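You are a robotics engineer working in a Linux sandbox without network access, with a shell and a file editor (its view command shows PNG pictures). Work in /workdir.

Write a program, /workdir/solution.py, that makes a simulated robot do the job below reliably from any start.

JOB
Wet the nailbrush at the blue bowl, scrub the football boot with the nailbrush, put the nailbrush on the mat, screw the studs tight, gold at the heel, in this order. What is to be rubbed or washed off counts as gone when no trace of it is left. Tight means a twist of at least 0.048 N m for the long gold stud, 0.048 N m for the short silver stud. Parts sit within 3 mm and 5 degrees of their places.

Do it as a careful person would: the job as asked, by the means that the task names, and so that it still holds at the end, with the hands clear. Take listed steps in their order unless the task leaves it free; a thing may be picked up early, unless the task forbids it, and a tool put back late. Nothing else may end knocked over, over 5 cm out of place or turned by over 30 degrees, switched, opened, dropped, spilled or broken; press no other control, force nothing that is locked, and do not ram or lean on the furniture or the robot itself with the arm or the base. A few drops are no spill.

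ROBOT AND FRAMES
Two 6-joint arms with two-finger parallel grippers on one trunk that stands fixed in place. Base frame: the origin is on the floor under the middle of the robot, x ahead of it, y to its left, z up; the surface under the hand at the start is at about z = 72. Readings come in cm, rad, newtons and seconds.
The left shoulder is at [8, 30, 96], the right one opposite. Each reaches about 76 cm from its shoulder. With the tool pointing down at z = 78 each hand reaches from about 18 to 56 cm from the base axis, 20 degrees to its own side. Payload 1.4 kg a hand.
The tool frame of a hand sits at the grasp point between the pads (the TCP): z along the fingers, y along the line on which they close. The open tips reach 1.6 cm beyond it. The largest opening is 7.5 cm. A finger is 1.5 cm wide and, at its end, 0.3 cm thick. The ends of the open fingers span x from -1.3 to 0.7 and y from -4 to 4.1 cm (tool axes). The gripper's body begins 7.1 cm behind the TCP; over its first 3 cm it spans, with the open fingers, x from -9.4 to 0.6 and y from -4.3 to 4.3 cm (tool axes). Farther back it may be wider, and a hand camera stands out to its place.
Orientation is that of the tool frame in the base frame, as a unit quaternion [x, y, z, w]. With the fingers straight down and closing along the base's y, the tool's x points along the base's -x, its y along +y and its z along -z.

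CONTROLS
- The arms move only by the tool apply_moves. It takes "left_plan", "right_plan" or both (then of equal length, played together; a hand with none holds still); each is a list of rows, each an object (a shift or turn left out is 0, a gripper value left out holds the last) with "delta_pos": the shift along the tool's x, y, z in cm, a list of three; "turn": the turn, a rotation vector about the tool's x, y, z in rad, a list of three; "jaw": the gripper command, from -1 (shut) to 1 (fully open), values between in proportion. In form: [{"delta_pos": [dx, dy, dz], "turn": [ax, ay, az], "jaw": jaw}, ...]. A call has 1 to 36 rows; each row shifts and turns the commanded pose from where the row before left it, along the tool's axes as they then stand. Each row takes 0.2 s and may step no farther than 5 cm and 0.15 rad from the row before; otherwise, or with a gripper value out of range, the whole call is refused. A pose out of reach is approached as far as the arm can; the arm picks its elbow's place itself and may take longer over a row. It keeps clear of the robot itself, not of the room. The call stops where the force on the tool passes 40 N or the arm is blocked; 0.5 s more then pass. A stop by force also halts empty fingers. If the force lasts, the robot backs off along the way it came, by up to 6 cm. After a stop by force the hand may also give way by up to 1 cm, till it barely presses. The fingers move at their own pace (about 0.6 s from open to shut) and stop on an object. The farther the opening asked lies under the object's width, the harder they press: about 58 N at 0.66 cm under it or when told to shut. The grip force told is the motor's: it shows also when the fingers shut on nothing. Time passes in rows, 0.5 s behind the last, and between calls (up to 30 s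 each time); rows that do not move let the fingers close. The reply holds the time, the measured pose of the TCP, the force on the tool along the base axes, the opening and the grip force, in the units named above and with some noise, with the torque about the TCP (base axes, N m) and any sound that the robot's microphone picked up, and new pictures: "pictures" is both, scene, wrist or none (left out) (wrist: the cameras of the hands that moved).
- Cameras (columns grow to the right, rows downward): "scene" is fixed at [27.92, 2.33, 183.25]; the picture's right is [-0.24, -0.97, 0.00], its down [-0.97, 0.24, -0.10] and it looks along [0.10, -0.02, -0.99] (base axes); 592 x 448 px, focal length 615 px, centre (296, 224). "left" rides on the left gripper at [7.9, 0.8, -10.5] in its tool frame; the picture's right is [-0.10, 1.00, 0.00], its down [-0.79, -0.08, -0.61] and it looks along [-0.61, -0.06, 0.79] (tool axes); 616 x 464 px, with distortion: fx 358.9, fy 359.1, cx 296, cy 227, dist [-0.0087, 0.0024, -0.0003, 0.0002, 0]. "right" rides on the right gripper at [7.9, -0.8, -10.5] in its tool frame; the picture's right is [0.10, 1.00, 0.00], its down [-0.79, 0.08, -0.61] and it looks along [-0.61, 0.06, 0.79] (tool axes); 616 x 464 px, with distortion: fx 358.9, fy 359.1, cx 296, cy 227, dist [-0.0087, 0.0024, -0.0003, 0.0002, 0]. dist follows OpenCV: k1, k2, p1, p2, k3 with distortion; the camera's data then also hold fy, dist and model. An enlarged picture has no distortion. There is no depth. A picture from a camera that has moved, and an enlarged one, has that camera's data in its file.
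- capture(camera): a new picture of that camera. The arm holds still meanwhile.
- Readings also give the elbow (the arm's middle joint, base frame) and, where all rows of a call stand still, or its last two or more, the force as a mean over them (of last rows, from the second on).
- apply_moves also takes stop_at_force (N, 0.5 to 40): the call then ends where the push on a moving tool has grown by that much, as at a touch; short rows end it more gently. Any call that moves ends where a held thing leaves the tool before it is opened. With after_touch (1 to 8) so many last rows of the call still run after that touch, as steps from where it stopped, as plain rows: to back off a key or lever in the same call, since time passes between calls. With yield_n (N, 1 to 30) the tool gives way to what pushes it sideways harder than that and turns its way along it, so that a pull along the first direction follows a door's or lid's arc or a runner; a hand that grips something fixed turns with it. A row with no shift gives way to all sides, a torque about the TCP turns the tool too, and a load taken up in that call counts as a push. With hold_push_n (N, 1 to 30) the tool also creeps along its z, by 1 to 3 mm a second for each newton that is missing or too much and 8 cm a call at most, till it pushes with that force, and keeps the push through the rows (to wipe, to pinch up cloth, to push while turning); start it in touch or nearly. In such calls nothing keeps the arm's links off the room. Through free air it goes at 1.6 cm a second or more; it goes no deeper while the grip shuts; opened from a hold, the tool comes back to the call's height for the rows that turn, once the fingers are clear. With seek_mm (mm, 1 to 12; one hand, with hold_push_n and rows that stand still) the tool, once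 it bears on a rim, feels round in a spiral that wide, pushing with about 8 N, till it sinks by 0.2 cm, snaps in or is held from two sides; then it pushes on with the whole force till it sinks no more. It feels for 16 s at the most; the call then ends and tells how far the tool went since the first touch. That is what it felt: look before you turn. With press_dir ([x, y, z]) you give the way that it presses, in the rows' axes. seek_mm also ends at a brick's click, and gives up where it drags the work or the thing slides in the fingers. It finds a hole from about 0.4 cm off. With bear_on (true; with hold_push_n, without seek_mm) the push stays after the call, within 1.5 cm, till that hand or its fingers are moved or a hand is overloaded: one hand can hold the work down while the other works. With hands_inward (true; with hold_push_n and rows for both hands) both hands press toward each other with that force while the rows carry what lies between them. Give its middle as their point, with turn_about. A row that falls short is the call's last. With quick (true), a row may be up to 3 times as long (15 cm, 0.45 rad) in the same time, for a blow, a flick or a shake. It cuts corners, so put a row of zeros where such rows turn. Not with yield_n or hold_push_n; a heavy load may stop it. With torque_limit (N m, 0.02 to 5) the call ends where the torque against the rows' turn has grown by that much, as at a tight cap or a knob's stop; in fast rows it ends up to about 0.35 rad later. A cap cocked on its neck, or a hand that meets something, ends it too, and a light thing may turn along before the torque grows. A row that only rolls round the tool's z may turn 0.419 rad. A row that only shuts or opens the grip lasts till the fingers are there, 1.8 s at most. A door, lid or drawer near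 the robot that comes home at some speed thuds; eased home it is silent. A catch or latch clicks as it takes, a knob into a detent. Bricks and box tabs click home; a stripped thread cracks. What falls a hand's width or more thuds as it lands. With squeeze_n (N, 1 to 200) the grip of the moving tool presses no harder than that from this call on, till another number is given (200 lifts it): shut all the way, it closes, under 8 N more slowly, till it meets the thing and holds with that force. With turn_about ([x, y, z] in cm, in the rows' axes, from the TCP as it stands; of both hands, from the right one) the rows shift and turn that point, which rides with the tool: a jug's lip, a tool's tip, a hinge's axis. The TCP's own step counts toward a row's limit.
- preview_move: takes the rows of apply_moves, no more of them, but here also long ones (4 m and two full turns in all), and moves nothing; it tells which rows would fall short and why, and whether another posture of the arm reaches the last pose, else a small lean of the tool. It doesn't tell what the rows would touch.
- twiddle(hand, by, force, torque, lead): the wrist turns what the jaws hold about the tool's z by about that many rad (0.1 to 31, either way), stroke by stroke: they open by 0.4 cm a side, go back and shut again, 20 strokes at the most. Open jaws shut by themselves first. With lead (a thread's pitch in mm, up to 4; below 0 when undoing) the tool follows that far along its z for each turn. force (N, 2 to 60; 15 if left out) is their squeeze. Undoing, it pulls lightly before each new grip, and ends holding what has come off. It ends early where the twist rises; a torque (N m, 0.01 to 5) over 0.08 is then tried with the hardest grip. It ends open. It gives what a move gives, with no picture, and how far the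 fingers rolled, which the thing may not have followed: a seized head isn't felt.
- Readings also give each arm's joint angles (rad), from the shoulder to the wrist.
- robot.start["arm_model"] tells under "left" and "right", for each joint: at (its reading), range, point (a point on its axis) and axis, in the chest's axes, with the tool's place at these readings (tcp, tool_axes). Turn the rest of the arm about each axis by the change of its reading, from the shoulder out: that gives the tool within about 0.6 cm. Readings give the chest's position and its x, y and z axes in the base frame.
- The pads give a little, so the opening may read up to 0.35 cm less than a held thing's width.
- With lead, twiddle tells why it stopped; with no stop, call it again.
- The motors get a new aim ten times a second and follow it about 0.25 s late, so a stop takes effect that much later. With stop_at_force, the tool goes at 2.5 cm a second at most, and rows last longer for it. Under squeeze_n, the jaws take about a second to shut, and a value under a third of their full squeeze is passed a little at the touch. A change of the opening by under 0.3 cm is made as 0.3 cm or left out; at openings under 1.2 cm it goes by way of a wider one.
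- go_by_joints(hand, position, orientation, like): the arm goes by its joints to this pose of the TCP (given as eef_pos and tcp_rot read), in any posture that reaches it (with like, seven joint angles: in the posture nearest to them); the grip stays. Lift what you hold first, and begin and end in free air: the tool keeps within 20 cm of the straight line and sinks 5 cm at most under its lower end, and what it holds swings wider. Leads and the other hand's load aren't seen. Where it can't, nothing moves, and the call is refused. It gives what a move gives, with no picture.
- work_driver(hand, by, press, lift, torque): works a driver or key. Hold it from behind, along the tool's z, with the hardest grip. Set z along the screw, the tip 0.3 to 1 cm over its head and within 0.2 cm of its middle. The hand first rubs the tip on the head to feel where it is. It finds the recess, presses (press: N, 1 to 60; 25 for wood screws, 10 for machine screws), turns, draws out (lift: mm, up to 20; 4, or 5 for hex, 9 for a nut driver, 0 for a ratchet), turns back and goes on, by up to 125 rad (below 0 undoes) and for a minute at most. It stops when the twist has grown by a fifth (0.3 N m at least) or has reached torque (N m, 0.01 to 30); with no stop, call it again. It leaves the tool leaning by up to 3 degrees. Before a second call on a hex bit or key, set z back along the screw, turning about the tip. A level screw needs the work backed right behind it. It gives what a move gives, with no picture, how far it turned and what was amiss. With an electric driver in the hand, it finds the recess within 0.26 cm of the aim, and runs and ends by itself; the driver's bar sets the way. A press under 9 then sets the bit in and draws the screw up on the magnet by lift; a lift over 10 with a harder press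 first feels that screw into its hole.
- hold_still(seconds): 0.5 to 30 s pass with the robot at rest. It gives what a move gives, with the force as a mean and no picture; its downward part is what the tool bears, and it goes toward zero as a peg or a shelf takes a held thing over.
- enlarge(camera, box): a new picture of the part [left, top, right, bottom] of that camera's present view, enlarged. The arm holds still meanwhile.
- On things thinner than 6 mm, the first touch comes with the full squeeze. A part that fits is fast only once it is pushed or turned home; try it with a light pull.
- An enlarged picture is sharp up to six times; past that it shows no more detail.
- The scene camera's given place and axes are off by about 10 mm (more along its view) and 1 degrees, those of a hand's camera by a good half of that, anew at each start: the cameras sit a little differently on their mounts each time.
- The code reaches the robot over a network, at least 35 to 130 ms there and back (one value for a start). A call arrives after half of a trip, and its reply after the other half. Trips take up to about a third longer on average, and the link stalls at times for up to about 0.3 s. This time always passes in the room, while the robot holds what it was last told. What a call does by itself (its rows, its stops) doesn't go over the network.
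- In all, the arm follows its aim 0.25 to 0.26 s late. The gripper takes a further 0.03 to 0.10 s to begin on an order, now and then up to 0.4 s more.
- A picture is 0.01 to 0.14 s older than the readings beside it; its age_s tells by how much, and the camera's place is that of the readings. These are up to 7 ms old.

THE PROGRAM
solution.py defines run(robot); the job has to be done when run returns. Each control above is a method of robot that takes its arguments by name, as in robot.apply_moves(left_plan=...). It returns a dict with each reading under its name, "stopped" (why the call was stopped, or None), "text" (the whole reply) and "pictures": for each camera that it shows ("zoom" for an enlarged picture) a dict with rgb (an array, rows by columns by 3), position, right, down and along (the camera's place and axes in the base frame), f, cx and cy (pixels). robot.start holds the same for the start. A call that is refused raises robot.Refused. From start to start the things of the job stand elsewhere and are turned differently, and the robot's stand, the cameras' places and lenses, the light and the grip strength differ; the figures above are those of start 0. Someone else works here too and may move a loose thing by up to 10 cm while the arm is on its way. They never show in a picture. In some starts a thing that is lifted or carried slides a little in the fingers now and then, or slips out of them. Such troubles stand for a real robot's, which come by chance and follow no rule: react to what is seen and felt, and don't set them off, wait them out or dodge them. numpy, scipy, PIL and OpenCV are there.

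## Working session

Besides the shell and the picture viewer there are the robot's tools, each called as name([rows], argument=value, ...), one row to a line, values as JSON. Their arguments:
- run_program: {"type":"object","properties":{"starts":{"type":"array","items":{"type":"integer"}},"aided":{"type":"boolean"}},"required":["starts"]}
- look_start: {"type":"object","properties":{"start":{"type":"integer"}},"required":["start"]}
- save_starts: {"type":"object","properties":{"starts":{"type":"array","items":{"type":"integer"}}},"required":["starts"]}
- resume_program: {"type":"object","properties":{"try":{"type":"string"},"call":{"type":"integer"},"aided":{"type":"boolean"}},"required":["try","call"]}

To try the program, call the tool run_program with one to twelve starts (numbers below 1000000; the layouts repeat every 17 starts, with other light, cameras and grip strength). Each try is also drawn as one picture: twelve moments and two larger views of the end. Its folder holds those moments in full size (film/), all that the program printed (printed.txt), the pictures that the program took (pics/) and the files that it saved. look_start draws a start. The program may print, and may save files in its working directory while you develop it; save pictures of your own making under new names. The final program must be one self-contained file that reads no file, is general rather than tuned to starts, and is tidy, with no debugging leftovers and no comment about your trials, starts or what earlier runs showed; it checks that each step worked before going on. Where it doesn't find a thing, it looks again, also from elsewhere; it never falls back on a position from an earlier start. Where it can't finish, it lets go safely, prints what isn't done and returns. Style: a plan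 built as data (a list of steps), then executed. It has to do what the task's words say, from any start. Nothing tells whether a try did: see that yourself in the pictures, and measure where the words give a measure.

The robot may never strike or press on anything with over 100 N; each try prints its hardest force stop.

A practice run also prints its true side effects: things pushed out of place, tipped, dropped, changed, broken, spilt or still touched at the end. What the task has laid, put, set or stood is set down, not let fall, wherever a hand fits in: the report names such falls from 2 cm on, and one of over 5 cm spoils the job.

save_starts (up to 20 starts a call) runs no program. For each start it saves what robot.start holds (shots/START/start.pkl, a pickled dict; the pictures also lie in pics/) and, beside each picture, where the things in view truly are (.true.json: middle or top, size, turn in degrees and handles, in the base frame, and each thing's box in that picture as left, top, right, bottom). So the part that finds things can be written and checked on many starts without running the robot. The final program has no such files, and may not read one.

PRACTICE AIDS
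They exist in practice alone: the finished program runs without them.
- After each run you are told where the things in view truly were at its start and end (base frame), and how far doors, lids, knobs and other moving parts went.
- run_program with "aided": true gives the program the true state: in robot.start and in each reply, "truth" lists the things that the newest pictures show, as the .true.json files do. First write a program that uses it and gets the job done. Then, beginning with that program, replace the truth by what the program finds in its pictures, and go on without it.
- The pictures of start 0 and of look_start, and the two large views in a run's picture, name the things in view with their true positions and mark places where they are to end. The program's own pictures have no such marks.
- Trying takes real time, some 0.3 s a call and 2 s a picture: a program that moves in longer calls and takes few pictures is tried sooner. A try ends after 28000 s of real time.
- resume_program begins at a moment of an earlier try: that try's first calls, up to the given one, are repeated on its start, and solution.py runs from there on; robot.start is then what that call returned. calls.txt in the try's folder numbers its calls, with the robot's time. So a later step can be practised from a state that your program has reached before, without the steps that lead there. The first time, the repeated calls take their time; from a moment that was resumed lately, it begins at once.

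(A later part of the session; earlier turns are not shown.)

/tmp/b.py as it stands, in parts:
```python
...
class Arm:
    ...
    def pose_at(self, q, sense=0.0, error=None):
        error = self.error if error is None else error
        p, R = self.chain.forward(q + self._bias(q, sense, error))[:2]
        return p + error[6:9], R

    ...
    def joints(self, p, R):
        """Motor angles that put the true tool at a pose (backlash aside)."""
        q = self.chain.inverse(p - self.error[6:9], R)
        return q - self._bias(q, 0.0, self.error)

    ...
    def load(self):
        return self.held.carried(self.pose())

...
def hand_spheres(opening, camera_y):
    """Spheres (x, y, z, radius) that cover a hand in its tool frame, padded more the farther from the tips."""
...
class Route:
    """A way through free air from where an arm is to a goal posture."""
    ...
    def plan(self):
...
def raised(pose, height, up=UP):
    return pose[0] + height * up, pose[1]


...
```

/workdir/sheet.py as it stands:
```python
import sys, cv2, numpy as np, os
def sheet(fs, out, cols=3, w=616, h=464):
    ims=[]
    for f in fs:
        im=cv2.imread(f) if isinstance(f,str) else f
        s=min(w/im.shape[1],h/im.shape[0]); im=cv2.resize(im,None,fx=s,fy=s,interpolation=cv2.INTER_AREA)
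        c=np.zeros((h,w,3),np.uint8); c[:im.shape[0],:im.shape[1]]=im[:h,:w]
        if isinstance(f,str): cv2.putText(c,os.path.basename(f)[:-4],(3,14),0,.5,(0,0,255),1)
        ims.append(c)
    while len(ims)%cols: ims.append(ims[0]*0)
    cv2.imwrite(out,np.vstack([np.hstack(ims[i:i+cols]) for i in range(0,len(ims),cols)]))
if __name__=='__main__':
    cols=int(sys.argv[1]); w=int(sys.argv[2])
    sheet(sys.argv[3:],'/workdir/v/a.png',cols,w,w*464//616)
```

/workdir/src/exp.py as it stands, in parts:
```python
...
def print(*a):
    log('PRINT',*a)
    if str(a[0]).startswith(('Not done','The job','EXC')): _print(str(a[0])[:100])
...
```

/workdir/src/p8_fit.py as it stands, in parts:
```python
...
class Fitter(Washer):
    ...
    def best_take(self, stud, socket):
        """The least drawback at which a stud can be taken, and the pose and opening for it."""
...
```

run_program(starts=[119,129,128,1,4,8,12,14,15,6], aided=true)

```text
start 119: the program ran to its end; ended at 579 s after 332 calls; force stops 0; side effects: none; picture: runs/030_start119/film.png
truly, at the start (base frame, cm): nailbrush middle [37.1, -24.2, 74.1], turned 94.0 degrees; blue bowl middle [54.9, -23.9, 74.5], turned -18.0 degrees; football boot middle [50.0, 9.0, 82.0], turned -90.0 degrees; mat top [36.5, -25.0, 72.3], turned -90.0 degrees; long gold stud middle [40.4, 15.7, 74.1], turned -122.0 degrees; long gold stud middle [28.1, 5.3, 72.8], turned 9.0 degrees; short silver stud middle [35.8, 26.9, 73.9], turned 66.0 degrees; short silver stud middle [37.5, 11.5, 74.3], turned -39.0 degrees; short silver stud middle [41.5, 4.5, 73.9], turned 89.0 degrees; short silver stud middle [42.5, -9.2, 73.9], turned 153.0 degrees; iron shoe last middle [50.0, 9.0, 79.0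], turned -90.0 degrees; small green work board middle [45.0, 9.0, 72.9], turned -90.0 degrees; leaflet middle [80.9, 43.5, 85.3], turned -90.0 degrees
truly, at the end (base frame, cm): nailbrush middle [37.1, -24.2, 74.1], turned 94.0 degrees; blue bowl middle [54.9, -23.9, 74.5], turned -18.0 degrees; football boot middle [50.1, 9.0, 82.0], turned -90.0 degrees; mat top [36.5, -25.0, 72.3], turned -90.0 degrees; long gold stud middle [52.1, 18.7, 87.5], turned 166.0 degrees; long gold stud middle [28.1, 5.3, 72.8], turned 9.0 degrees; short silver stud middle [52.6, 0.5, 86.9], turned -121.0 degrees; short silver stud middle [37.5, 11.5, 74.3], turned -39.0 degrees; short silver stud middle [41.5, 4.5, 73.9], turned 89.0 degrees; short silver stud middle [42.5, -9.2, 73.9], turned 153.0 degrees

start 129: the program ran to its end; ended at 595 s after 352 calls; force stops 0; side effects: none; picture: runs/030_start129/film.png
truly, at the start (base frame, cm): nailbrush middle [44.0, -20.1, 74.1], turned -69.0 degrees; blue bowl middle [58.6, -23.8, 74.5], turned -49.0 degrees; football boot middle [60.0, 9.0, 82.0], turned -90.0 degrees; mat top [46.5, -25.0, 72.3], turned -90.0 degrees; long gold stud middle [39.4, 16.0, 72.8], turned -117.0 degrees; long gold stud middle [51.6, 4.3, 74.1], turned -42.0 degrees; short silver stud middle [37.4, 30.5, 72.8], turned 27.0 degrees; short silver stud middle [51.7, 11.3, 73.9], turned 140.0 degrees; short silver stud middle [42.9, 1.0, 73.9], turned -115.0 degrees; short silver stud middle [48.3, -7.5, 73.9], turned 60.0 degrees; small green work board middle [55.0, 9.0, 72.9], turned -90.0 degrees; iron shoe last middle [60.0, 9.0, 79.0], turned -90.0 degrees
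truly, at the end (base frame, cm): nailbrush middle [44.0, -20.1, 74.1], turned -69.0 degrees; blue bowl middle [58.6, -23.8, 74.5], turned -49.0 degrees; football boot middle [60.1, 9.0, 82.0], turned -90.0 degrees; mat top [46.5, -25.0, 72.3], turned -90.0 degrees; long gold stud middle [39.4, 16.0, 72.8], turned -117.0 degrees; long gold stud middle [62.1, 18.7, 87.5], turned -132.0 degrees; short silver stud middle [37.4, 30.5, 72.8], turned 27.0 degrees; short silver stud middle [51.7, 11.3, 73.9], turned 140.0 degrees; short silver stud middle [44.3, 27.3, 73.7], turned -68.0 degrees; short silver stud middle [62.7, 0.5, 86.9], turned -137.0 degrees

start 128: the program ran to its end; ended at 581 s after 343 calls; force stops 0; side effects: none; picture: runs/030_start128/film.png
truly, at the start (base frame, cm): nailbrush middle [49.9, -21.1, 74.1], turned -95.0 degrees; blue bowl middle [67.5, -19.1, 74.5], turned -146.0 degrees; football boot middle [60.0, 14.0, 82.0], turned -90.0 degrees; mat top [46.5, -20.0, 72.3], turned -90.0 degrees; long gold stud middle [43.1, 19.2, 74.1], turned 49.0 degrees; long gold stud middle [40.9, 11.9, 73.2], turned -125.0 degrees; short silver stud middle [42.2, 31.0, 73.9], turned 104.0 degrees; short silver stud middle [44.7, 14.3, 73.7], turned 96.0 degrees; short silver stud middle [52.0, 9.0, 73.9], turned 109.0 degrees; short silver stud middle [42.4, 1.5, 73.9], turned -145.0 degrees; small green work board middle [55.0, 14.0, 72.9], turned -90.0 degrees; iron shoe last middle [60.0, 14.0, 79.0], turned -90.0 degrees
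truly, at the end (base frame, cm): nailbrush middle [49.9, -21.1, 74.1], turned -95.0 degrees; blue bowl middle [67.5, -19.1, 74.5], turned -146.0 degrees; football boot middle [60.1, 14.0, 82.0], turned -90.0 degrees; mat top [46.5, -20.0, 72.3], turned -90.0 degrees; long gold stud middle [62.1, 23.7, 87.5], turned -6.0 degrees; long gold stud middle [40.9, 11.9, 73.2], turned -125.0 degrees; short silver stud middle [42.2, 31.0, 73.9], turned 104.0 degrees; short silver stud middle [44.7, 14.3, 73.7], turned 96.0 degrees; short silver stud middle [62.7, 5.5, 86.9], turned -126.0 degrees; short silver stud middle [42.4, 1.5, 73.9], turned -145.0 degrees

start 1: the program ran to its end; ended at 531 s after 285 calls; force stops 0; side effects: none; picture: runs/030_start1/film.png
truly, at the start (base frame, cm): nailbrush middle [31.9, -20.1, 74.1], turned 90.0 degrees; blue bowl middle [54.4, -24.8, 74.5], turned -122.0 degrees; football boot middle [50.0, 14.0, 82.0], turned -90.0 degrees; mat top [36.5, -20.0, 72.3], turned -90.0 degrees; long gold stud middle [32.5, 24.6, 74.1], turned -175.0 degrees; long gold stud middle [32.5, 12.6, 74.1], turned -98.0 degrees; short silver stud middle [42.7, 31.4, 73.9], turned 116.0 degrees; short silver stud middle [40.4, 21.9, 73.9], turned 146.0 degrees; short silver stud middle [32.6, 3.8, 73.9], turned 123.0 degrees; short silver stud middle [43.1, -1.1, 73.9], turned 108.0 degrees; iron shoe last middle [50.0, 14.0, 79.0], turned -90.0 degrees; small green work board middle [45.0, 14.0, 72.9], turned -90.0 degrees
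truly, at the end (base frame, cm): nailbrush middle [31.9, -20.1, 74.1], turned 90.0 degrees; blue bowl middle [54.4, -24.8, 74.5], turned -122.0 degrees; football boot middle [50.0, 14.0, 82.0], turned -90.0 degrees; mat top [36.5, -20.0, 72.3], turned -90.0 degrees; long gold stud middle [32.5, 24.6, 74.1], turned -175.0 degrees; long gold stud middle [52.1, 23.7, 87.5], turned -69.0 degrees; short silver stud middle [52.6, 5.4, 86.9], turned -131.0 degrees; short silver stud middle [40.4, 21.9, 73.9], turned 146.0 degrees; short silver stud middle [32.6, 3.8, 73.9], turned 123.0 degrees; short silver stud middle [43.1, -1.1, 73.9], turned 107.0 degrees

start 4: the program ran to its end; ended at 558 s after 332 calls; force stops 0; side effects: none; picture: runs/030_start4/film.png
truly, at the start (base frame, cm): nailbrush middle [42.9, -14.5, 74.1], turned -25.0 degrees; blue bowl middle [70.3, -14.5, 74.5], turned -104.0 degrees; football boot middle [60.0, 19.0, 82.0], turned -90.0 degrees; mat top [46.5, -15.0, 72.3], turned -90.0 degrees; long gold stud middle [52.2, 33.4, 74.1], turned -178.0 degrees; long gold stud middle [44.9, 15.6, 74.1], turned 124.0 degrees; short silver stud middle [37.1, 38.7, 72.8], turned 124.0 degrees; short silver stud middle [45.2, 22.2, 73.9], turned 110.0 degrees; short silver stud middle [47.5, 11.5, 74.3], turned -22.0 degrees; short silver stud middle [44.2, 5.9, 73.9], turned 123.0 degrees; small green work board middle [55.0, 19.0, 72.9], turned -90.0 degrees; iron shoe last middle [60.0, 19.0, 79.0], turned -90.0 degrees
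truly, at the end (base frame, cm): nailbrush middle [42.9, -14.5, 74.1], turned -25.0 degrees; blue bowl middle [70.3, -14.5, 74.5], turned -104.0 degrees; football boot middle [60.0, 19.0, 82.0], turned -90.0 degrees; mat top [46.5, -15.0, 72.3], turned -90.0 degrees; long gold stud middle [62.0, 28.7, 87.5], turned 113.0 degrees; long gold stud middle [44.9, 15.6, 74.1], turned 124.0 degrees; short silver stud middle [37.1, 38.7, 72.8], turned 124.0 degrees; short silver stud middle [62.7, 10.5, 86.9], turned -116.0 degrees; short silver stud middle [47.5, 11.5, 74.3], turned -22.0 degrees; short silver stud middle [44.2, 5.9, 73.9], turned 123.0 degrees

start 8: the program ran to its end; ended at 476 s after 266 calls; force stops 0; side effects: none; picture: runs/030_start8/film.png
truly, at the start (base frame, cm): nailbrush middle [33.8, -25.6, 74.1], turned 159.0 degrees; blue bowl middle [53.2, -28.6, 74.5], turned 167.0 degrees; football boot middle [50.0, 9.0, 82.0], turned -90.0 degrees; mat top [36.5, -25.0, 72.3], turned -90.0 degrees; long gold stud middle [42.1, 14.1, 74.1], turned -19.0 degrees; long gold stud middle [33.4, 7.5, 74.1], turned 151.0 degrees; short silver stud middle [30.5, 17.4, 73.0], turned 116.0 degrees; short silver stud middle [33.7, 12.5, 73.9], turned 63.0 degrees; short silver stud middle [30.8, -1.6, 73.0], turned 59.0 degrees; short silver stud middle [34.4, -4.0, 73.9], turned 67.0 degrees; iron shoe last middle [50.0, 9.0, 79.0], turned -90.0 degrees; small green work board middle [45.0, 9.0, 72.9], turned -90.0 degrees; leaflet middle [80.9, 43.5, 85.3], turned -90.0 degrees
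truly, at the end (base frame, cm): nailbrush middle [33.8, -25.6, 74.1], turned 159.0 degrees; blue bowl middle [53.2, -28.6, 74.5], turned 167.0 degrees; football boot middle [50.0, 9.0, 82.0], turned -90.0 degrees; mat top [36.5, -25.0, 72.3], turned -90.0 degrees; long gold stud middle [52.0, 18.7, 87.5], turned -75.0 degrees; long gold stud middle [33.4, 7.5, 74.1], turned 151.0 degrees; short silver stud middle [30.5, 17.4, 73.0], turned 116.0 degrees; short silver stud middle [52.6, 0.5, 86.9], turned -121.0 degrees; short silver stud middle [30.8, -1.6, 73.0], turned 59.0 degrees; short silver stud middle [34.4, -4.0, 73.9], turned 67.0 degrees

start 12: the program ran to its end; ended at 504 s after 286 calls; force stops 0; side effects: none; picture: runs/030_start12/film.png
truly, at the start (base frame, cm): nailbrush middle [40.7, -17.7, 74.1], turned -82.0 degrees; blue bowl middle [55.0, -13.6, 74.5], turned -66.0 degrees; football boot middle [55.0, 19.0, 82.0], turned -90.0 degrees; mat top [41.5, -15.0, 72.3], turned -90.0 degrees; long gold stud middle [45.0, 34.3, 74.1], turned -12.0 degrees; long gold stud middle [45.7, 17.1, 74.1], turned 75.0 degrees; short silver stud middle [44.5, 40.1, 73.9], turned -133.0 degrees; short silver stud middle [37.4, 24.9, 73.9], turned -94.0 degrees; short silver stud middle [33.7, 15.8, 73.0], turned -149.0 degrees; short silver stud middle [37.3, 5.5, 73.9], turned 50.0 degrees; small green work board middle [50.0, 19.0, 72.9], turned -90.0 degrees; iron shoe last middle [55.0, 19.0, 79.0], turned -90.0 degrees
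truly, at the end (base frame, cm): nailbrush middle [40.7, -17.7, 74.1], turned -82.0 degrees; blue bowl middle [55.0, -13.6, 74.5], turned -66.0 degrees; football boot middle [55.0, 18.9, 82.0], turned -90.0 degrees; mat top [41.5, -15.0, 72.3], turned -90.0 degrees; long gold stud middle [57.1, 28.6, 87.5], turned -122.0 degrees; long gold stud middle [46.9, 21.9, 73.8], turned -53.0 degrees; short silver stud middle [44.5, 40.1, 73.9], turned -133.0 degrees; short silver stud middle [57.5, 10.4, 86.9], turned 57.0 degrees; short silver stud middle [33.7, 15.8, 73.0], turned -149.0 degrees; short silver stud middle [37.3, 5.5, 73.9], turned 50.0 degrees

start 14: the program ran to its end; ended at 511 s after 293 calls; force stops 0; side effects: none; picture: runs/030_start14/film.png
truly, at the start (base frame, cm): nailbrush middle [40.6, -24.5, 74.1], turned 84.0 degrees; blue bowl middle [62.1, -21.0, 74.5], turned -162.0 degrees; football boot middle [55.0, 14.0, 82.0], turned -90.0 degrees; mat top [41.5, -20.0, 72.3], turned -90.0 degrees; long gold stud middle [40.8, 29.4, 74.0], turned -104.0 degrees; long gold stud middle [33.5, 11.3, 72.8], turned 46.0 degrees; short silver stud middle [39.0, 32.7, 73.9], turned -49.0 degrees; short silver stud middle [35.8, 21.2, 73.0], turned -46.0 degrees; short silver stud middle [37.8, 9.3, 73.9], turned -30.0 degrees; short silver stud middle [39.1, 1.5, 73.9], turned -9.0 degrees; iron shoe last middle [55.0, 14.0, 79.0], turned -90.0 degrees; small green work board middle [50.0, 14.0, 72.9], turned -90.0 degrees
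truly, at the end (base frame, cm): nailbrush middle [40.6, -24.5, 74.1], turned 84.0 degrees; blue bowl middle [62.1, -21.0, 74.5], turned -162.0 degrees; football boot middle [55.0, 14.0, 82.0], turned -90.0 degrees; mat top [41.5, -20.0, 72.3], turned -90.0 degrees; long gold stud middle [57.1, 23.7, 87.5], turned 112.0 degrees; long gold stud middle [33.5, 11.3, 72.8], turned 46.0 degrees; short silver stud middle [39.0, 32.7, 73.9], turned -49.0 degrees; short silver stud middle [35.8, 21.2, 73.0], turned -46.0 degrees; short silver stud middle [57.6, 5.5, 86.9], turned 124.0 degrees; short silver stud middle [39.1, 1.5, 73.9], turned -9.0 degrees

start 15: the program ran to its end; ended at 448 s after 227 calls; force stops 0; side effects: none; picture: runs/030_start15/film.png
truly, at the start (base frame, cm): nailbrush middle [29.7, -15.2, 74.1], turned -66.0 degrees; blue bowl middle [54.0, -19.3, 74.5], turned 116.0 degrees; football boot middle [45.0, 19.0, 82.0], turned -90.0 degrees; mat top [31.5, -15.0, 72.3], turned -90.0 degrees; long gold stud middle [37.1, 33.0, 74.1], turned -173.0 degrees; long gold stud middle [28.9, 21.8, 73.8], turned -104.0 degrees; short silver stud middle [41.4, 36.9, 73.9], turned 136.0 degrees; short silver stud middle [36.1, 24.2, 73.9], turned -71.0 degrees; short silver stud middle [37.1, 14.2, 73.9], turned 88.0 degrees; short silver stud middle [31.6, 3.7, 73.9], turned -28.0 degrees; iron shoe last middle [45.0, 19.0, 79.0], turned -90.0 degrees; small green work board middle [40.0, 19.0, 72.9], turned -90.0 degrees; leaflet middle [75.9, 8.5, 85.3], turned -90.0 degrees; leaflet middle [75.9, 53.5, 85.3], turned -90.0 degrees
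truly, at the end (base frame, cm): blue bowl middle [54.0, -19.3, 74.5], turned 116.0 degrees; football boot middle [45.1, 19.0, 82.0], turned -90.0 degrees; long gold stud middle [47.1, 28.7, 87.5], turned 178.0 degrees; long gold stud middle [28.9, 21.8, 73.8], turned -104.0 degrees; short silver stud middle [41.4, 36.9, 73.9], turned 136.0 degrees; short silver stud middle [36.1, 24.2, 73.9], turned -71.0 degrees; short silver stud middle [37.1, 14.2, 73.9], turned 88.0 degrees; short silver stud middle [47.6, 10.5, 86.9], turned -174.0 degrees

start 6: the program ran to its end; ended at 516 s after 280 calls; force stops 0; side effects: none; picture: runs/030_start6/film.png
truly, at the start (base frame, cm): nailbrush middle [46.8, -19.3, 74.1], turned 119.0 degrees; blue bowl middle [62.5, -22.9, 74.5], turned -143.0 degrees; football boot middle [55.0, 14.0, 82.0], turned -90.0 degrees; mat top [41.5, -20.0, 72.3], turned -90.0 degrees; long gold stud middle [35.0, 19.6, 72.8], turned 99.0 degrees; long gold stud middle [39.0, 11.7, 74.1], turned 87.0 degrees; short silver stud middle [38.3, 27.0, 73.9], turned 23.0 degrees; short silver stud middle [42.5, 16.5, 74.3], turned -39.0 degrees; short silver stud middle [34.8, 6.8, 72.9], turned -121.0 degrees; short silver stud middle [41.4, -2.5, 73.9], turned -140.0 degrees; iron shoe last middle [55.0, 14.0, 79.0], turned -90.0 degrees; small green work board middle [50.0, 14.0, 72.9], turned -90.0 degrees
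truly, at the end (base frame, cm): nailbrush middle [46.8, -19.3, 74.1], turned 119.0 degrees; blue bowl middle [62.5, -22.9, 74.5], turned -143.0 degrees; football boot middle [55.1, 14.0, 82.0], turned -90.0 degrees; mat top [41.5, -20.0, 72.3], turned -90.0 degrees; long gold stud middle [35.0, 19.6, 72.8], turned 99.0 degrees; long gold stud middle [57.1, 23.7, 87.5], turned 53.0 degrees; short silver stud middle [57.7, 5.5, 86.9], turned -175.0 degrees; short silver stud middle [42.5, 16.5, 74.3], turned -39.0 degrees; short silver stud middle [34.8, 6.8, 72.9], turned -121.0 degrees; short silver stud middle [41.4, -2.5, 73.9], turned -140.0 degrees
```

```bash
cd /workdir; for d in runs/030_*; do echo "== $d"; grep -E "ROUGH|LYING|TROUBLE|BUG|FAILED|taken|   lay |first turn|^    !" $d/log.txt | cut -c1-130 | sed -E 's/ F \[.*//; s/ at \[[^]]*\]//' | tr '\n' '|' | sed -E 's/  +/ /g; s/grip [0-9.]+//g' | cut -c1-1100; echo; done
```

```text
== runs/030_start1
 taken t87 yaw -1.5 open 1.59 |LYING options 0| first turn 34 -88 t116 yaw -87.4 open 1.59 | taken t148 yaw -96.4 open 1.59 |LYING options 0| first turn 54 -68 t174 yaw -67.7 open 1.59 | ! 269 apply_moves stopped in row 10 (left hand): the torque grew by the amount asked; the commanded pose is now the measured o|

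== runs/030_start119
TROUBLE Trouble('the stud is not where it was') ['rough:9', 'fetch:254', 'take_stud:190']|FAILED rough t 67.4 cpu 17| taken t129 yaw -53.0 open 1.58 | first turn 30 -92 t153 yaw -91.5 open 1.58 | taken t185 yaw -2.2 open 1.58 |LYING options 0| first turn 48 -75 t208 yaw -74.1 open 1.58 | ! 316 apply_moves stopped in row 14 (left hand): the torque grew by the amount asked; the commanded pose is now the measured o|TROUBLE Trouble('the stud does not get tight') ['run_down:429']|

== runs/030_start12
 taken t67 yaw -34.4 open 1.59 |LYING options 0| first turn 39 -83 t99 yaw -82.0 open 1.59 |TROUBLE Trouble('the stud is not where it was') ['rough:9', 'fetch:254', 'take_stud:190']|FAILED rough t 114.2 cpu 20| taken t153 yaw 45.1 open 1.59 | first turn 59 -63 t176 yaw -62.7 open 1.59 | ! 251 apply_moves stopped in row 15 (left hand): the torque grew by the amount asked; the commanded pose is now the measured o| ! 270 apply_moves stopped in row 4 (left hand): the torque grew by the amount asked; the commanded pose is now the measured on|

== runs/030_start128
 taken t86 yaw -11.2 open 1.60 |LYING options 0| first turn 23 -70 t108 yaw -68.9 open 1.60 | taken t140 yaw -9.9 open 1.57 |LYING options 0| first turn 55 -65 t169 yaw -64.5 open 1.57 | first turn 55 -65 t211 yaw -63.9 open 1.57 | ! 327 apply_moves stopped in row 4 (left hand): the torque grew by the amount asked; the commanded pose is now the measured on|

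== runs/030_start129
 taken t72 yaw -53.5 open 1.60 |LYING options 1|ROUGH 0.8 0.83|ROUGH 0.8 0.82| taken t112 yaw -0.2 open 1.92 | lay [-16. 18. -12.65] t90| taken t148 yaw -60.3 open 1.60 | first turn 14 -70 t169 yaw -69.2 open 1.60 | taken t202 yaw 15.8 open 1.60 |LYING options 0| first turn 49 -72 t225 yaw -71.5 open 1.60 | ! 336 apply_moves stopped in row 5 (left hand): the torque grew by the amount asked; the commanded pose is now the measured on|

== runs/030_start14
 taken t65 yaw -29.1 open 1.59 |LYING options 0| first turn 35 -85 t89 yaw -84.1 open 1.59 | taken t120 yaw 89.6 open 1.59 |LYING options 0| first turn 55 -67 t142 yaw -67.0 open 1.59 | ! 277 apply_moves stopped in row 4 (left hand): the torque grew by the amount asked; the commanded pose is now the measured on|

== runs/030_start15
 taken t96 yaw -92.0 open 1.60 |LYING options 0| first turn 36 -86 t120 yaw -85.3 open 1.58 | taken t147 yaw -53.2 open 1.60 |LYING options 0| first turn 60 -62 t170 yaw -61.6 open 1.60 | ! 211 apply_moves stopped in row 5 (left hand): the torque grew by the amount asked; the commanded pose is now the measured on|

== runs/030_start4
 taken t67 yaw -8.9 open 1.58 |LYING options 0| first turn 35 -73 t90 yaw -72.3 open 1.58 | taken t125 yaw 2.8 open 1.58 |LYING options 0| first turn 60 -62 t147 yaw -61.6 open 1.58 | first turn 60 -61 t188 yaw -60.3 open 1.58 | ! 316 apply_moves stopped in row 4 (left hand): the torque grew by the amount asked; the commanded pose is now the measured on|

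== runs/030_start6
 taken t78 yaw -34.5 open 1.59 |LYING options 0| first turn 36 -86 t103 yaw -85.6 open 1.59 | taken t142 yaw -32.9 open 1.59 |LYING options 0| first turn 55 -67 t178 yaw -66.7 open 1.59 | ! 264 apply_moves stopped in row 14 (left hand): the torque grew by the amount asked; the commanded pose is now the measured o|

== runs/030_start8
 taken t77 yaw -58.7 open 1.59 |LYING options 0| first turn 29 -92 t101 yaw -91.8 open 1.59 | taken t132 yaw -18.4 open 1.59 |LYING options 0| first turn 47 -75 t155 yaw -74.0 open 1.59 | ! 250 apply_moves stopped in row 10 (left hand): the torque grew by the amount asked; the commanded pose is now the measured o|
```

```bash
cd /workdir; grep -n -B14 "not where it was" runs/030_start119/log.txt | cut -c1-220 | head -24; echo; grep -n -B8 "not where it was" runs/030_start12/log.txt | cut -c1-220 | head -12; echo; sed -n '/run_down 4/,$p' runs/030_start119/log.txt | cut -c1-175 | awk 'NR<12 || NR>72' | head -70
```

```text
8-   exa 2 g 0.37 mid [28.03  4.89 72.74] t89 y-172 in [ 0.76 -5.85 18.89] lean -104 | old stud [28.1, 5.3, 72.8] y9.0 t90
9-   exa 3 s 0.32 mid [35.84 26.61 73.93] t1 y6 in [-6.87 15.68 15.38] lean -17 | ver stud [35.8, 26.9, 73.9] y66.0 t0
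10-   exa 4 s 0.35 mid [41.29  4.27 73.88] t1 y28 in [-11.56  -6.78  13.91] lean -16 | ver stud [41.5, 4.5, 73.9] y89.0 t0
11-   exa 5 s 0.29 mid [42.17 -9.39 73.87] t1 y33 in [-12.08 -20.46  13.71] lean -17 | ver stud [42.5, -9.2, 73.9] y153.0 t0
12-   exa 6 s 0.35 mid [37.42 11.3  74.14] t1 y20 in [-7.95  0.34 14.77] lean -16 | ver stud [37.5, 11.5, 74.3] y-39.0 t0
13-   exa 7 g 0.32 mid [40.57 15.52 73.9 ] t1 y57 in [-0.57 -0.18 24.78] lean -1 | old stud [40.4, 15.7, 74.1] y-122.0 t0
14-   exa 8 s 0.28 mid [35.79 26.79 73.79] t7 y6 in [-7.47 -1.17 21.97] lean -24 | ver stud [35.8, 26.9, 73.9] y66.0 t0
15-   exa 9 s 0.30 mid [42.95 -9.54 73.96] t0 y34 in [ 0.35 -0.21 17.07] lean 17 | ver stud [42.5, -9.2, 73.9] y153.0 t0
16-   take? s [ -9.1   -4.67 -12.57] t1 0.94 3.1 in [ 0.22 -0.    1.32] lean 50 yaw -32
17-   take? s [-13.     2.34 -12.17] t1 1.30 3.1 in [ 0.33 -0.    1.45] lean 45 yaw -40
18-   take? s [-14.64  17.64 -12.57] t1 0.73 3.1 in [ 0.22 -0.    1.32] lean 41 yaw -54
19-   take? s [ -7.38 -18.48 -12.57] t0 0.51 3.1 in [0.22 0.   1.32] lean 45 yaw -26
20-t60 #42 take_stud 3.1
21-   exa 10 s 0.19 mid [42.84 -9.77 73.09] t4 y22 in [ 2.07 -0.47  3.72] lean 42 | ver stud [42.5, -9.2, 73.9] y153.0 t0
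22:TROUBLE Trouble('the stud is not where it was') ['rough:9', 'fetch:254', 'take_stud:190']
23:PRINT rough: the stud is not where it was

39-    pulled t102 at [57.13  9.51 87.35] yaw -82.2 open 1.59 grip 35.2 F [-7.9  1.1 -3.5] M [0.01, -0.06, 0.0]  
40-   see 21 s 0.57 mid [57.12  9.55 87.41] t1 y-22 in [ 0.21 -0.    1.25] lean 43 | ver stud [57.5, 10.4, 87.3] y-141.0 t0
41-DONE start t 106.0 cpu 18
42-FROZEN state04.pkl at call 80
43-   take? g [ -9.35  -2.04 -12.57] t0 0.58 3.1 in [ 0.22 -0.    1.32] lean 45 yaw 14
44-   take? g [ -9.96  15.17 -12.57] t0 0.63 3.1 in [ 0.22 -0.    1.32] lean 45 yaw 47
45-t106 #80 take_stud 3.1
46-   exa 22 g 0.19 mid [44.73 17.16 73.96] t38 y37 in [1.92 0.56 2.76] lean 81 | old stud [46.9, 21.9, 73.8] y-53.0 t109
47:TROUBLE Trouble('the stud is not where it was') ['rough:9', 'fetch:254', 'take_stud:190']
48:PRINT rough: the stud is not where it was

t215 #157 run_down 4
   see 49 s 0.41 mid [52.93  0.33 87.42] t3 y-32 in [ 0.87 -0.31  2.58] lean 46 | ver stud [52.6, 0.5, 87.3] y28.0 t0
   see 50 s 0.39 mid [52.95  0.41 87.32] t3 y-32 in [ 0.42 -0.23  1.36] lean 53 | ver stud [52.6, 0.5, 87.3] y28.0 t0
    shut t229 at [53.03  0.37 87.56] yaw 28.5 open 1.60 grip 22.6 F [-5.26  7.16 -0.17] M [-0.02, -0.01, -0.06]  
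    turned t234 at [52.99  0.17 87.42] yaw -92.3 open 1.60 grip 23.0 F [-7.6  1.1  0.4] M [0.08, 0.1, 0.08]  
    shut t242 at [52.94  0.3  87.22] yaw 27.9 open 1.72 grip 21.4 F [-5.28  7.33  0.06] M [-0.12, 0.0, -0.02]  
    turned t246 at [52.96  0.34 87.08] yaw -92.3 open 1.61 grip 20.3 F [-8.4  1.5  0.1] M [0.08, 0.11, 0.08]  
   see 51 s 0.41 mid [53.    0.27 87.28] t2 y-75 in [0.37 0.05 1.21] lean 52 | ver stud [52.6, 0.5, 87.3] y165.0 t0
    shut t257 at [52.92  0.34 87.2 ] yaw -15.4 open 1.78 grip 22.8 F [-2.84  1.64 -0.2 ] M [-0.04, -0.05, 0.06]  
    turned t260 at [52.98  0.31 87.14] yaw -92.3 open 1.75 grip 20.7 F [-9.2  2.1 -0.2] M [0.03, -0.04, 0.07]  
   see 52 s 0.46 mid [53.    0.27 87.27] t2 y-90 in [0.27 0.12 1.39] lean 52 | ver stud [52.6, 0.5, 87.3] y90.0 t0
DONE down t 573.7 cpu 56
FROZEN state07.pkl at call 331
DONE out t 579.3 cpu 56
FROZEN state08.pkl at call 332
```

```bash
cd /workdir; sed -n '/run_down 4/,$p' runs/030_start119/log.txt | cut -c1-175 | sed -n '44,73p'; sed -n 1,30p runs/030_start12/log.txt | cut -c1-200; python3 sheet.py 3 500 runs/030_start119/fit005.jpg runs/030_start119/fit009.jpg runs/030_start119/fit010.jpg runs/030_start12/fit022.jpg
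```

```text
    shut t434 at [53.05  0.3  87.05] yaw 15.4 open 1.60 grip 21.7 F [ 4.64 -3.23 -0.04] M [-0.05, 0.06, -0.02]  
    turned t440 at [52.99  0.15 86.9 ] yaw -92.4 open 1.60 grip 22.2 F [-7.5  1.6 -0.6] M [0.08, 0.09, 0.06]  
    shut t447 at [52.91  0.28 86.97] yaw 27.8 open 1.60 grip 22.0 F [-3.78  4.81  0.42] M [-0.09, -0.01, -0.04]  
    turned t453 at [53.01  0.3  86.9 ] yaw -92.3 open 1.61 grip 22.5 F [-9.   1.2 -0.9] M [0.1, 0.07, 0.09]  
    shut t460 at [53.06  0.34 86.98] yaw 28.0 open 1.60 grip 22.3 F [-3.91  5.42  0.13] M [-0.07, 0.01, -0.01]  
    turned t466 at [52.99  0.13 86.91] yaw -92.6 open 1.60 grip 22.9 F [-8.8  1.5 -1. ] M [0.13, 0.09, 0.09]  
    shut t474 at [52.98  0.28 87.02] yaw 27.6 open 1.62 grip 20.7 F [-5.25  6.91  0.01] M [-0.11, 0.04, -0.03]  
    turned t480 at [52.98  0.2  86.93] yaw -92.7 open 1.60 grip 22.2 F [-6.6  0.8  0.2] M [0.13, 0.06, 0.06]  
   see 65 s 0.42 mid [53.01  0.28 86.99] t2 y-92 in [0.29 0.3  1.33] lean 52 | ver stud [52.6, 0.5, 87.0] y-32.0 t0
    shut t489 at [53.02  0.3  87.02] yaw 27.7 open 1.60 grip 21.4 F [0.4  0.43 0.81] M [0.0, 0.05, -0.07]  
    turned t495 at [53.    0.2  86.91] yaw -92.8 open 1.60 grip 21.4 F [-9.4  1.2 -0.4] M [0.12, 0.08, 0.04]  
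    shut t503 at [52.96  0.3  86.97] yaw 27.4 open 1.62 grip 21.8 F [-4.72  6.11 -0.34] M [-0.19, 0.03, -0.01]  
    turned t509 at [52.99  0.22 86.89] yaw -92.4 open 1.61 grip 21.5 F [-7.4  0.8 -0.7] M [0.1, 0.09, 0.1]  
   see 66 s 0.44 mid [53.    0.36 87.03] t0 y-93 in [ 1.99 -0.16  2.76] lean 50 | ver stud [52.6, 0.5, 87.0] y87.0 t0
   see 67 s 0.38 mid [52.97  0.31 86.78] t5 y-96 in [0.93 0.04 1.87] lean 54 | ver stud [52.6, 0.5, 87.0] y87.0 t0
    shut t526 at [52.9   0.28 87.03] yaw 23.9 open 1.60 grip 22.8 F [ 0.83 -1.96  0.11] M [0.05, -0.08, 0.06]  
    turned t529 at [52.96  0.32 87.  ] yaw -2.5 open 1.60 grip 22.8 F [ 4.25 -4.33 -0.04] M [0.06, 0.04, 0.12]  
   see 68 s 0.44 mid [53.03  0.38 86.9 ] t2 y-4 in [ 0.26 -0.09  1.43] lean 52 | ver stud [52.6, 0.5, 86.9] y56.0 t0
    shut t535 at [52.94  0.33 86.98] yaw -4.4 open 1.60 grip 21.5 F [ 2.57 -2.93  0.13] M [0.03, 0.04, 0.05]  
    turned t539 at [53.02  0.38 86.89] yaw -92.5 open 1.60 grip 22.4 F [-9.   2.1  0.2] M [0.09, 0.11, 0.05]  
    shut t547 at [52.99  0.27 87.01] yaw 27.5 open 1.61 grip 22.4 F [-3.87  4.77 -0.02] M [0.0, 0.03, -0.04]  
    ! 316 apply_moves stopped in row 14 (left hand): the torque grew by the amount asked; the commanded pose is now the measured one stopped in row 14 (left hand): the torque 
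TROUBLE Trouble('the stud does not get tight') ['run_down:429']
PRINT down: the stud does not get tight
t556 #319 run_down 4
   see 69 s 0.37 mid [53.09  0.3  87.04] t0 y-61 in [ 2.16 -0.15  2.87] lean 49 | ver stud [52.6, 0.5, 86.9] y-121.0 t0
   see 70 s 0.40 mid [53.07  0.22 86.9 ] t2 y-61 in [ 0.25 -0.21  1.55] lean 52 | ver stud [52.6, 0.5, 86.9] y-121.0 t0
    shut t568 at [53.    0.26 87.01] yaw -1.3 open 1.61 grip 22.5 F [-0.5   1.11  3.69] M [-0.07, 0.11, 0.06]  
    turned t571 at [52.76  0.42 86.99] yaw -27.0 open 1.82 grip 27.9 F [ 2.11 -3.34  1.15] M [0.04, 0.15, 0.39]  
DONE down t 573.7 cpu 56
DONE find the boot, the bowl, the brush and the mat t 4.3 cpu 3
FROZEN state01.pkl at call 5
DONE calibrate the left hand for the studs t 35.5 cpu 6
FROZEN state02.pkl at call 21
off [-0.22 -0.64 -0.  ]
t36 #21 survey
   exa 1 g 0.41 mid [45.4  16.46 74.08] t0 y14 in [-7.75 -2.86 14.22] lean -9 | old stud [45.7, 17.1, 74.1] y75.0 t0
   exa 2 g 0.47 mid [45.07 33.68 73.99] t0 y-13 in [-9.22 14.3  14.12] lean -9 | old stud [45.0, 34.3, 74.1] y-12.0 t0
   exa 3 s 0.39 mid [33.49 15.17 72.06] t176 y-150 in [ 3.78 -2.91 18.06] lean 170 | ver stud [33.7, 15.8, 73.0] y-149.0 t180
   exa 4 s 0.39 mid [36.84  5.02 74.04] t0 y49 in [  1.84 -13.35  15.73] lean -9 | ver stud [37.3, 5.5, 73.9] y50.0 t0
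   exa 5 s 0.36 mid [37.28 24.4  74.09] t4 y25 in [-0.59  5.88 15.35] lean -7 | ver stud [37.4, 24.9, 73.9] y-94.0 t0
   exa 6 s 0.40 mid [44.71 39.49 74.  ] t0 y46 in [-9.47 20.11 14.08] lean -9 | ver stud [44.5, 40.1, 73.9] y-133.0 t0
   take? s [-21.23  -3.53 -13.35] t176 7.64 3.1 in [0.22 0.   1.32] lean 172 yaw -30
   take? s [-17.72 -13.63 -12.57] t0 0.55 3.1 in [ 0.22 -0.    1.32] lean 45 yaw -11
   take? s [-17.59   5.76 -12.56] t4 0.46 3.1 in [0.22 0.   1.32] lean 44 yaw -35
   take? s [-10.41  20.97 -12.57] t0 0.56 3.1 in [0.22 0.   1.32] lean 45 yaw -14
t39 #30 take_stud 3.1
   exa 7 s 0.45 mid [37.36 24.34 73.57] t1 y25 in [1.53 0.15 3.57] lean 39 | ver stud [37.4, 24.9, 73.9] y-94.0 t0
   see 8 s 0.55 mid [37.34 24.36 73.65] t1 y25 in [0.24 0.03 1.21] lean 44 | ver stud [37.4, 24.9, 73.9] y-94.0 t0
    taken t67 at [37.43 24.26 73.59] yaw -34.4 open 1.59 grip 35.8 F [-0.81 -0.09  0.46] M [-0.03, 0.01, -0.01]  
   see 9 s 0.57 mid [37.6  24.36 76.66] t1 y26 in [ 0.22 -0.    1.22] lean 44 | ver stud [37.6, 24.9, 76.9] y-93.0 t1
LYING options 0
DONE rough t 68.3 cpu 14
FROZEN state03.pkl at call 48
   see 10 s 0.57 mid [37.61 24.36 76.66] t1 y26 in [ 0.21 -0.    1.22] lean 44 | ver stud [37.6, 24.9, 76.9] y-93.0 t1
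t68 #49 start_thread 4
   see 11 s 0.53 mid [53.98  7.03 91.36] t0 y99 in [ 0.2  -0.    1.24] lean 44 | ver stud [54.3, 7.7, 91.3] y-20.0 t1
   seat 12 0.43 [57.17  9.74 86.64] [ 0.03 -0.03  0.24]
   see 13 s 0.57 mid [56.97  9.88 87.42] t1 y100 in [ 0.2  -0.    1.24] lean 44 | ver stud [57.3, 10.5, 87.4] y-20.0 t1
   seat 14 0.33 [57.12  9.73 86.56] [-0.02 -0.04  0.16]
```

View /workdir/v/a.png

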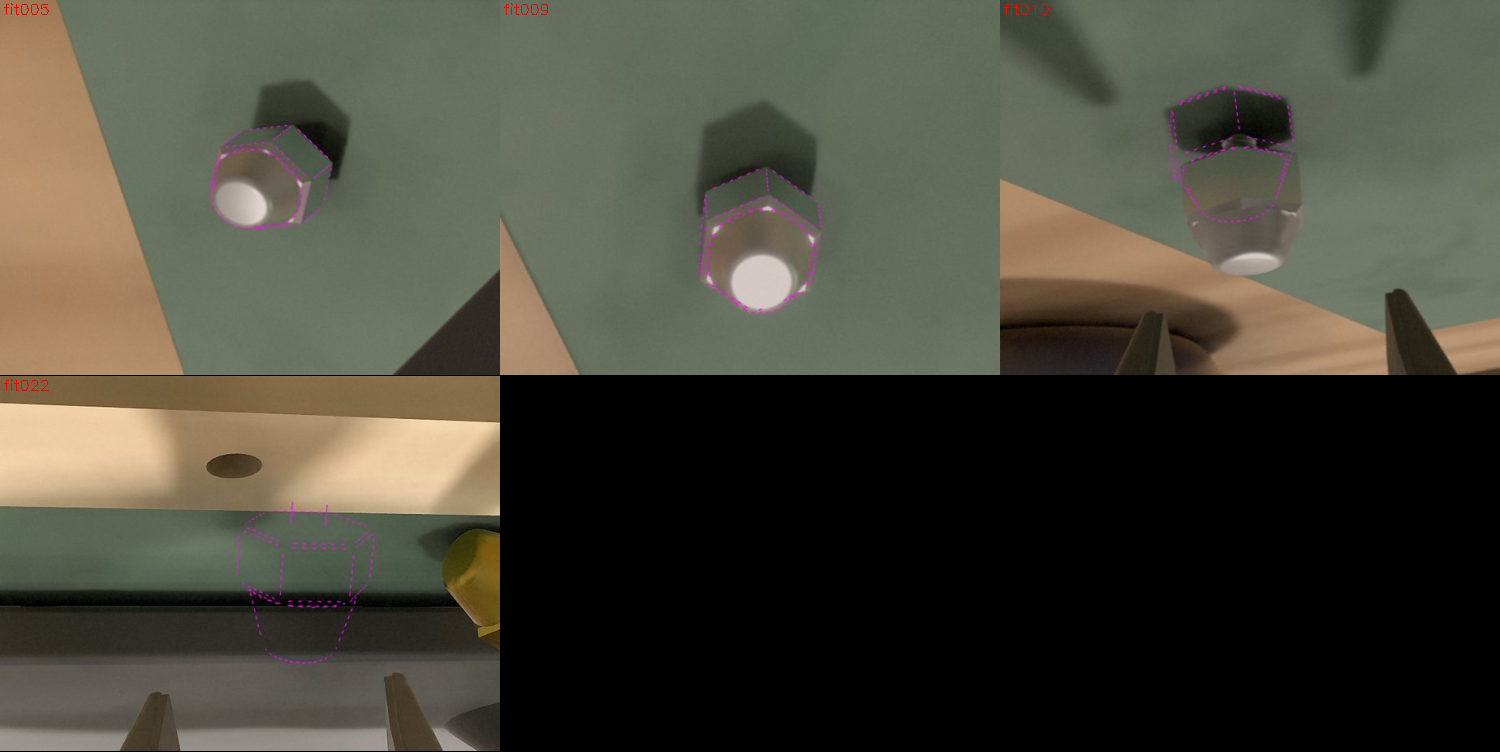

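```bash
cd /workdir; grep -rn -i "moved\|someone\|slip" runs/030_start12/printed.txt runs/030_start12/calls.txt | head -5; ls runs/030_start12 runs/030_start12/pics | head -40; sed -n 78,86p runs/030_start12/calls.txt | cut -c1-160
```

```text
runs/030_start12:
calls.txt
film
film.png
fit001.jpg
fit002.jpg
fit003.jpg
fit004.jpg
fit005.jpg
fit006.jpg
fit007.jpg
fit008.jpg
fit009.jpg
fit010.jpg
fit011.jpg
fit012.jpg
fit013.jpg
fit014.jpg
fit015.jpg
fit016.jpg
fit017.jpg
fit018.jpg
fit019.jpg
fit020.jpg
fit021.jpg
fit022.jpg
fit023.jpg
fit024.jpg
fit025.jpg
fit026.jpg
fit027.jpg
fit028.jpg
fit029.jpg
fit030.jpg
fit031.jpg
fit032.jpg
fit033.jpg
fit034.jpg
fit035.jpg
fit036.jpg
78 103.0 s apply_moves
79 104.4 s apply_moves
80 106.0 s apply_moves
81 107.8 s apply_moves
82 112.7 s apply_moves
83 113.5 s go_by_joints
84 114.2 s apply_moves
85 114.3 s enlarge
86 116.4 s apply_moves
```

```bash
cd /workdir; cat > /tmp/t3.py <<'EOF'
exec(open('/workdir/src/off.py').read()); import cloudpickle_ as cp
J=cp.load(None,'/workdir/runs/030_start12/state04.pkl',Worker,globals())
sc=J.scene; arm=J.left
s=[s for s in sc.studs if s.kind=='gold' and s.p[1]<20][0]
d,g,o=J.best_take(s,0); arm.opening=o
path=Route(sc,arm,arm.joints(*raised(g,2.6)),()).plan()
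P,R=arm.pose_at(path); sp=hand_spheres(o,arm.mount[0][1])
for p,r in zip(P,R):
    pts=p+sp[:,:3]@r.T; print(p,'%.1f'%(np.linalg.norm(pts-s.middle,axis=1)-sp[:,3]-1).min())
EOF
python3 /tmp/t3.py | tail -12; ls runs/030_start12/pics | sed -n 18,26p
```

```text
[48.12 15.15 92.08] 15.9
[47.75 15.2  91.14] 14.9
[47.36 15.26 90.26] 14.0
[46.95 15.34 89.44] 13.2
[46.53 15.44 88.7 ] 12.4
[46.08 15.58 88.02] 11.8
[45.63 15.76 87.43] 11.2
[45.15 15.99 86.93] 10.7
[44.65 16.27 86.52] 10.3
[44.94 16.12 83.45] 7.2
[44.94 16.12 80.44] 4.3
[44.65 16.27 77.52] 1.7
018_left.png
021_left.json
021_left.png
023_left.json
023_left.png
026_left.json
026_left.png
029_left.json
029_left.png
```

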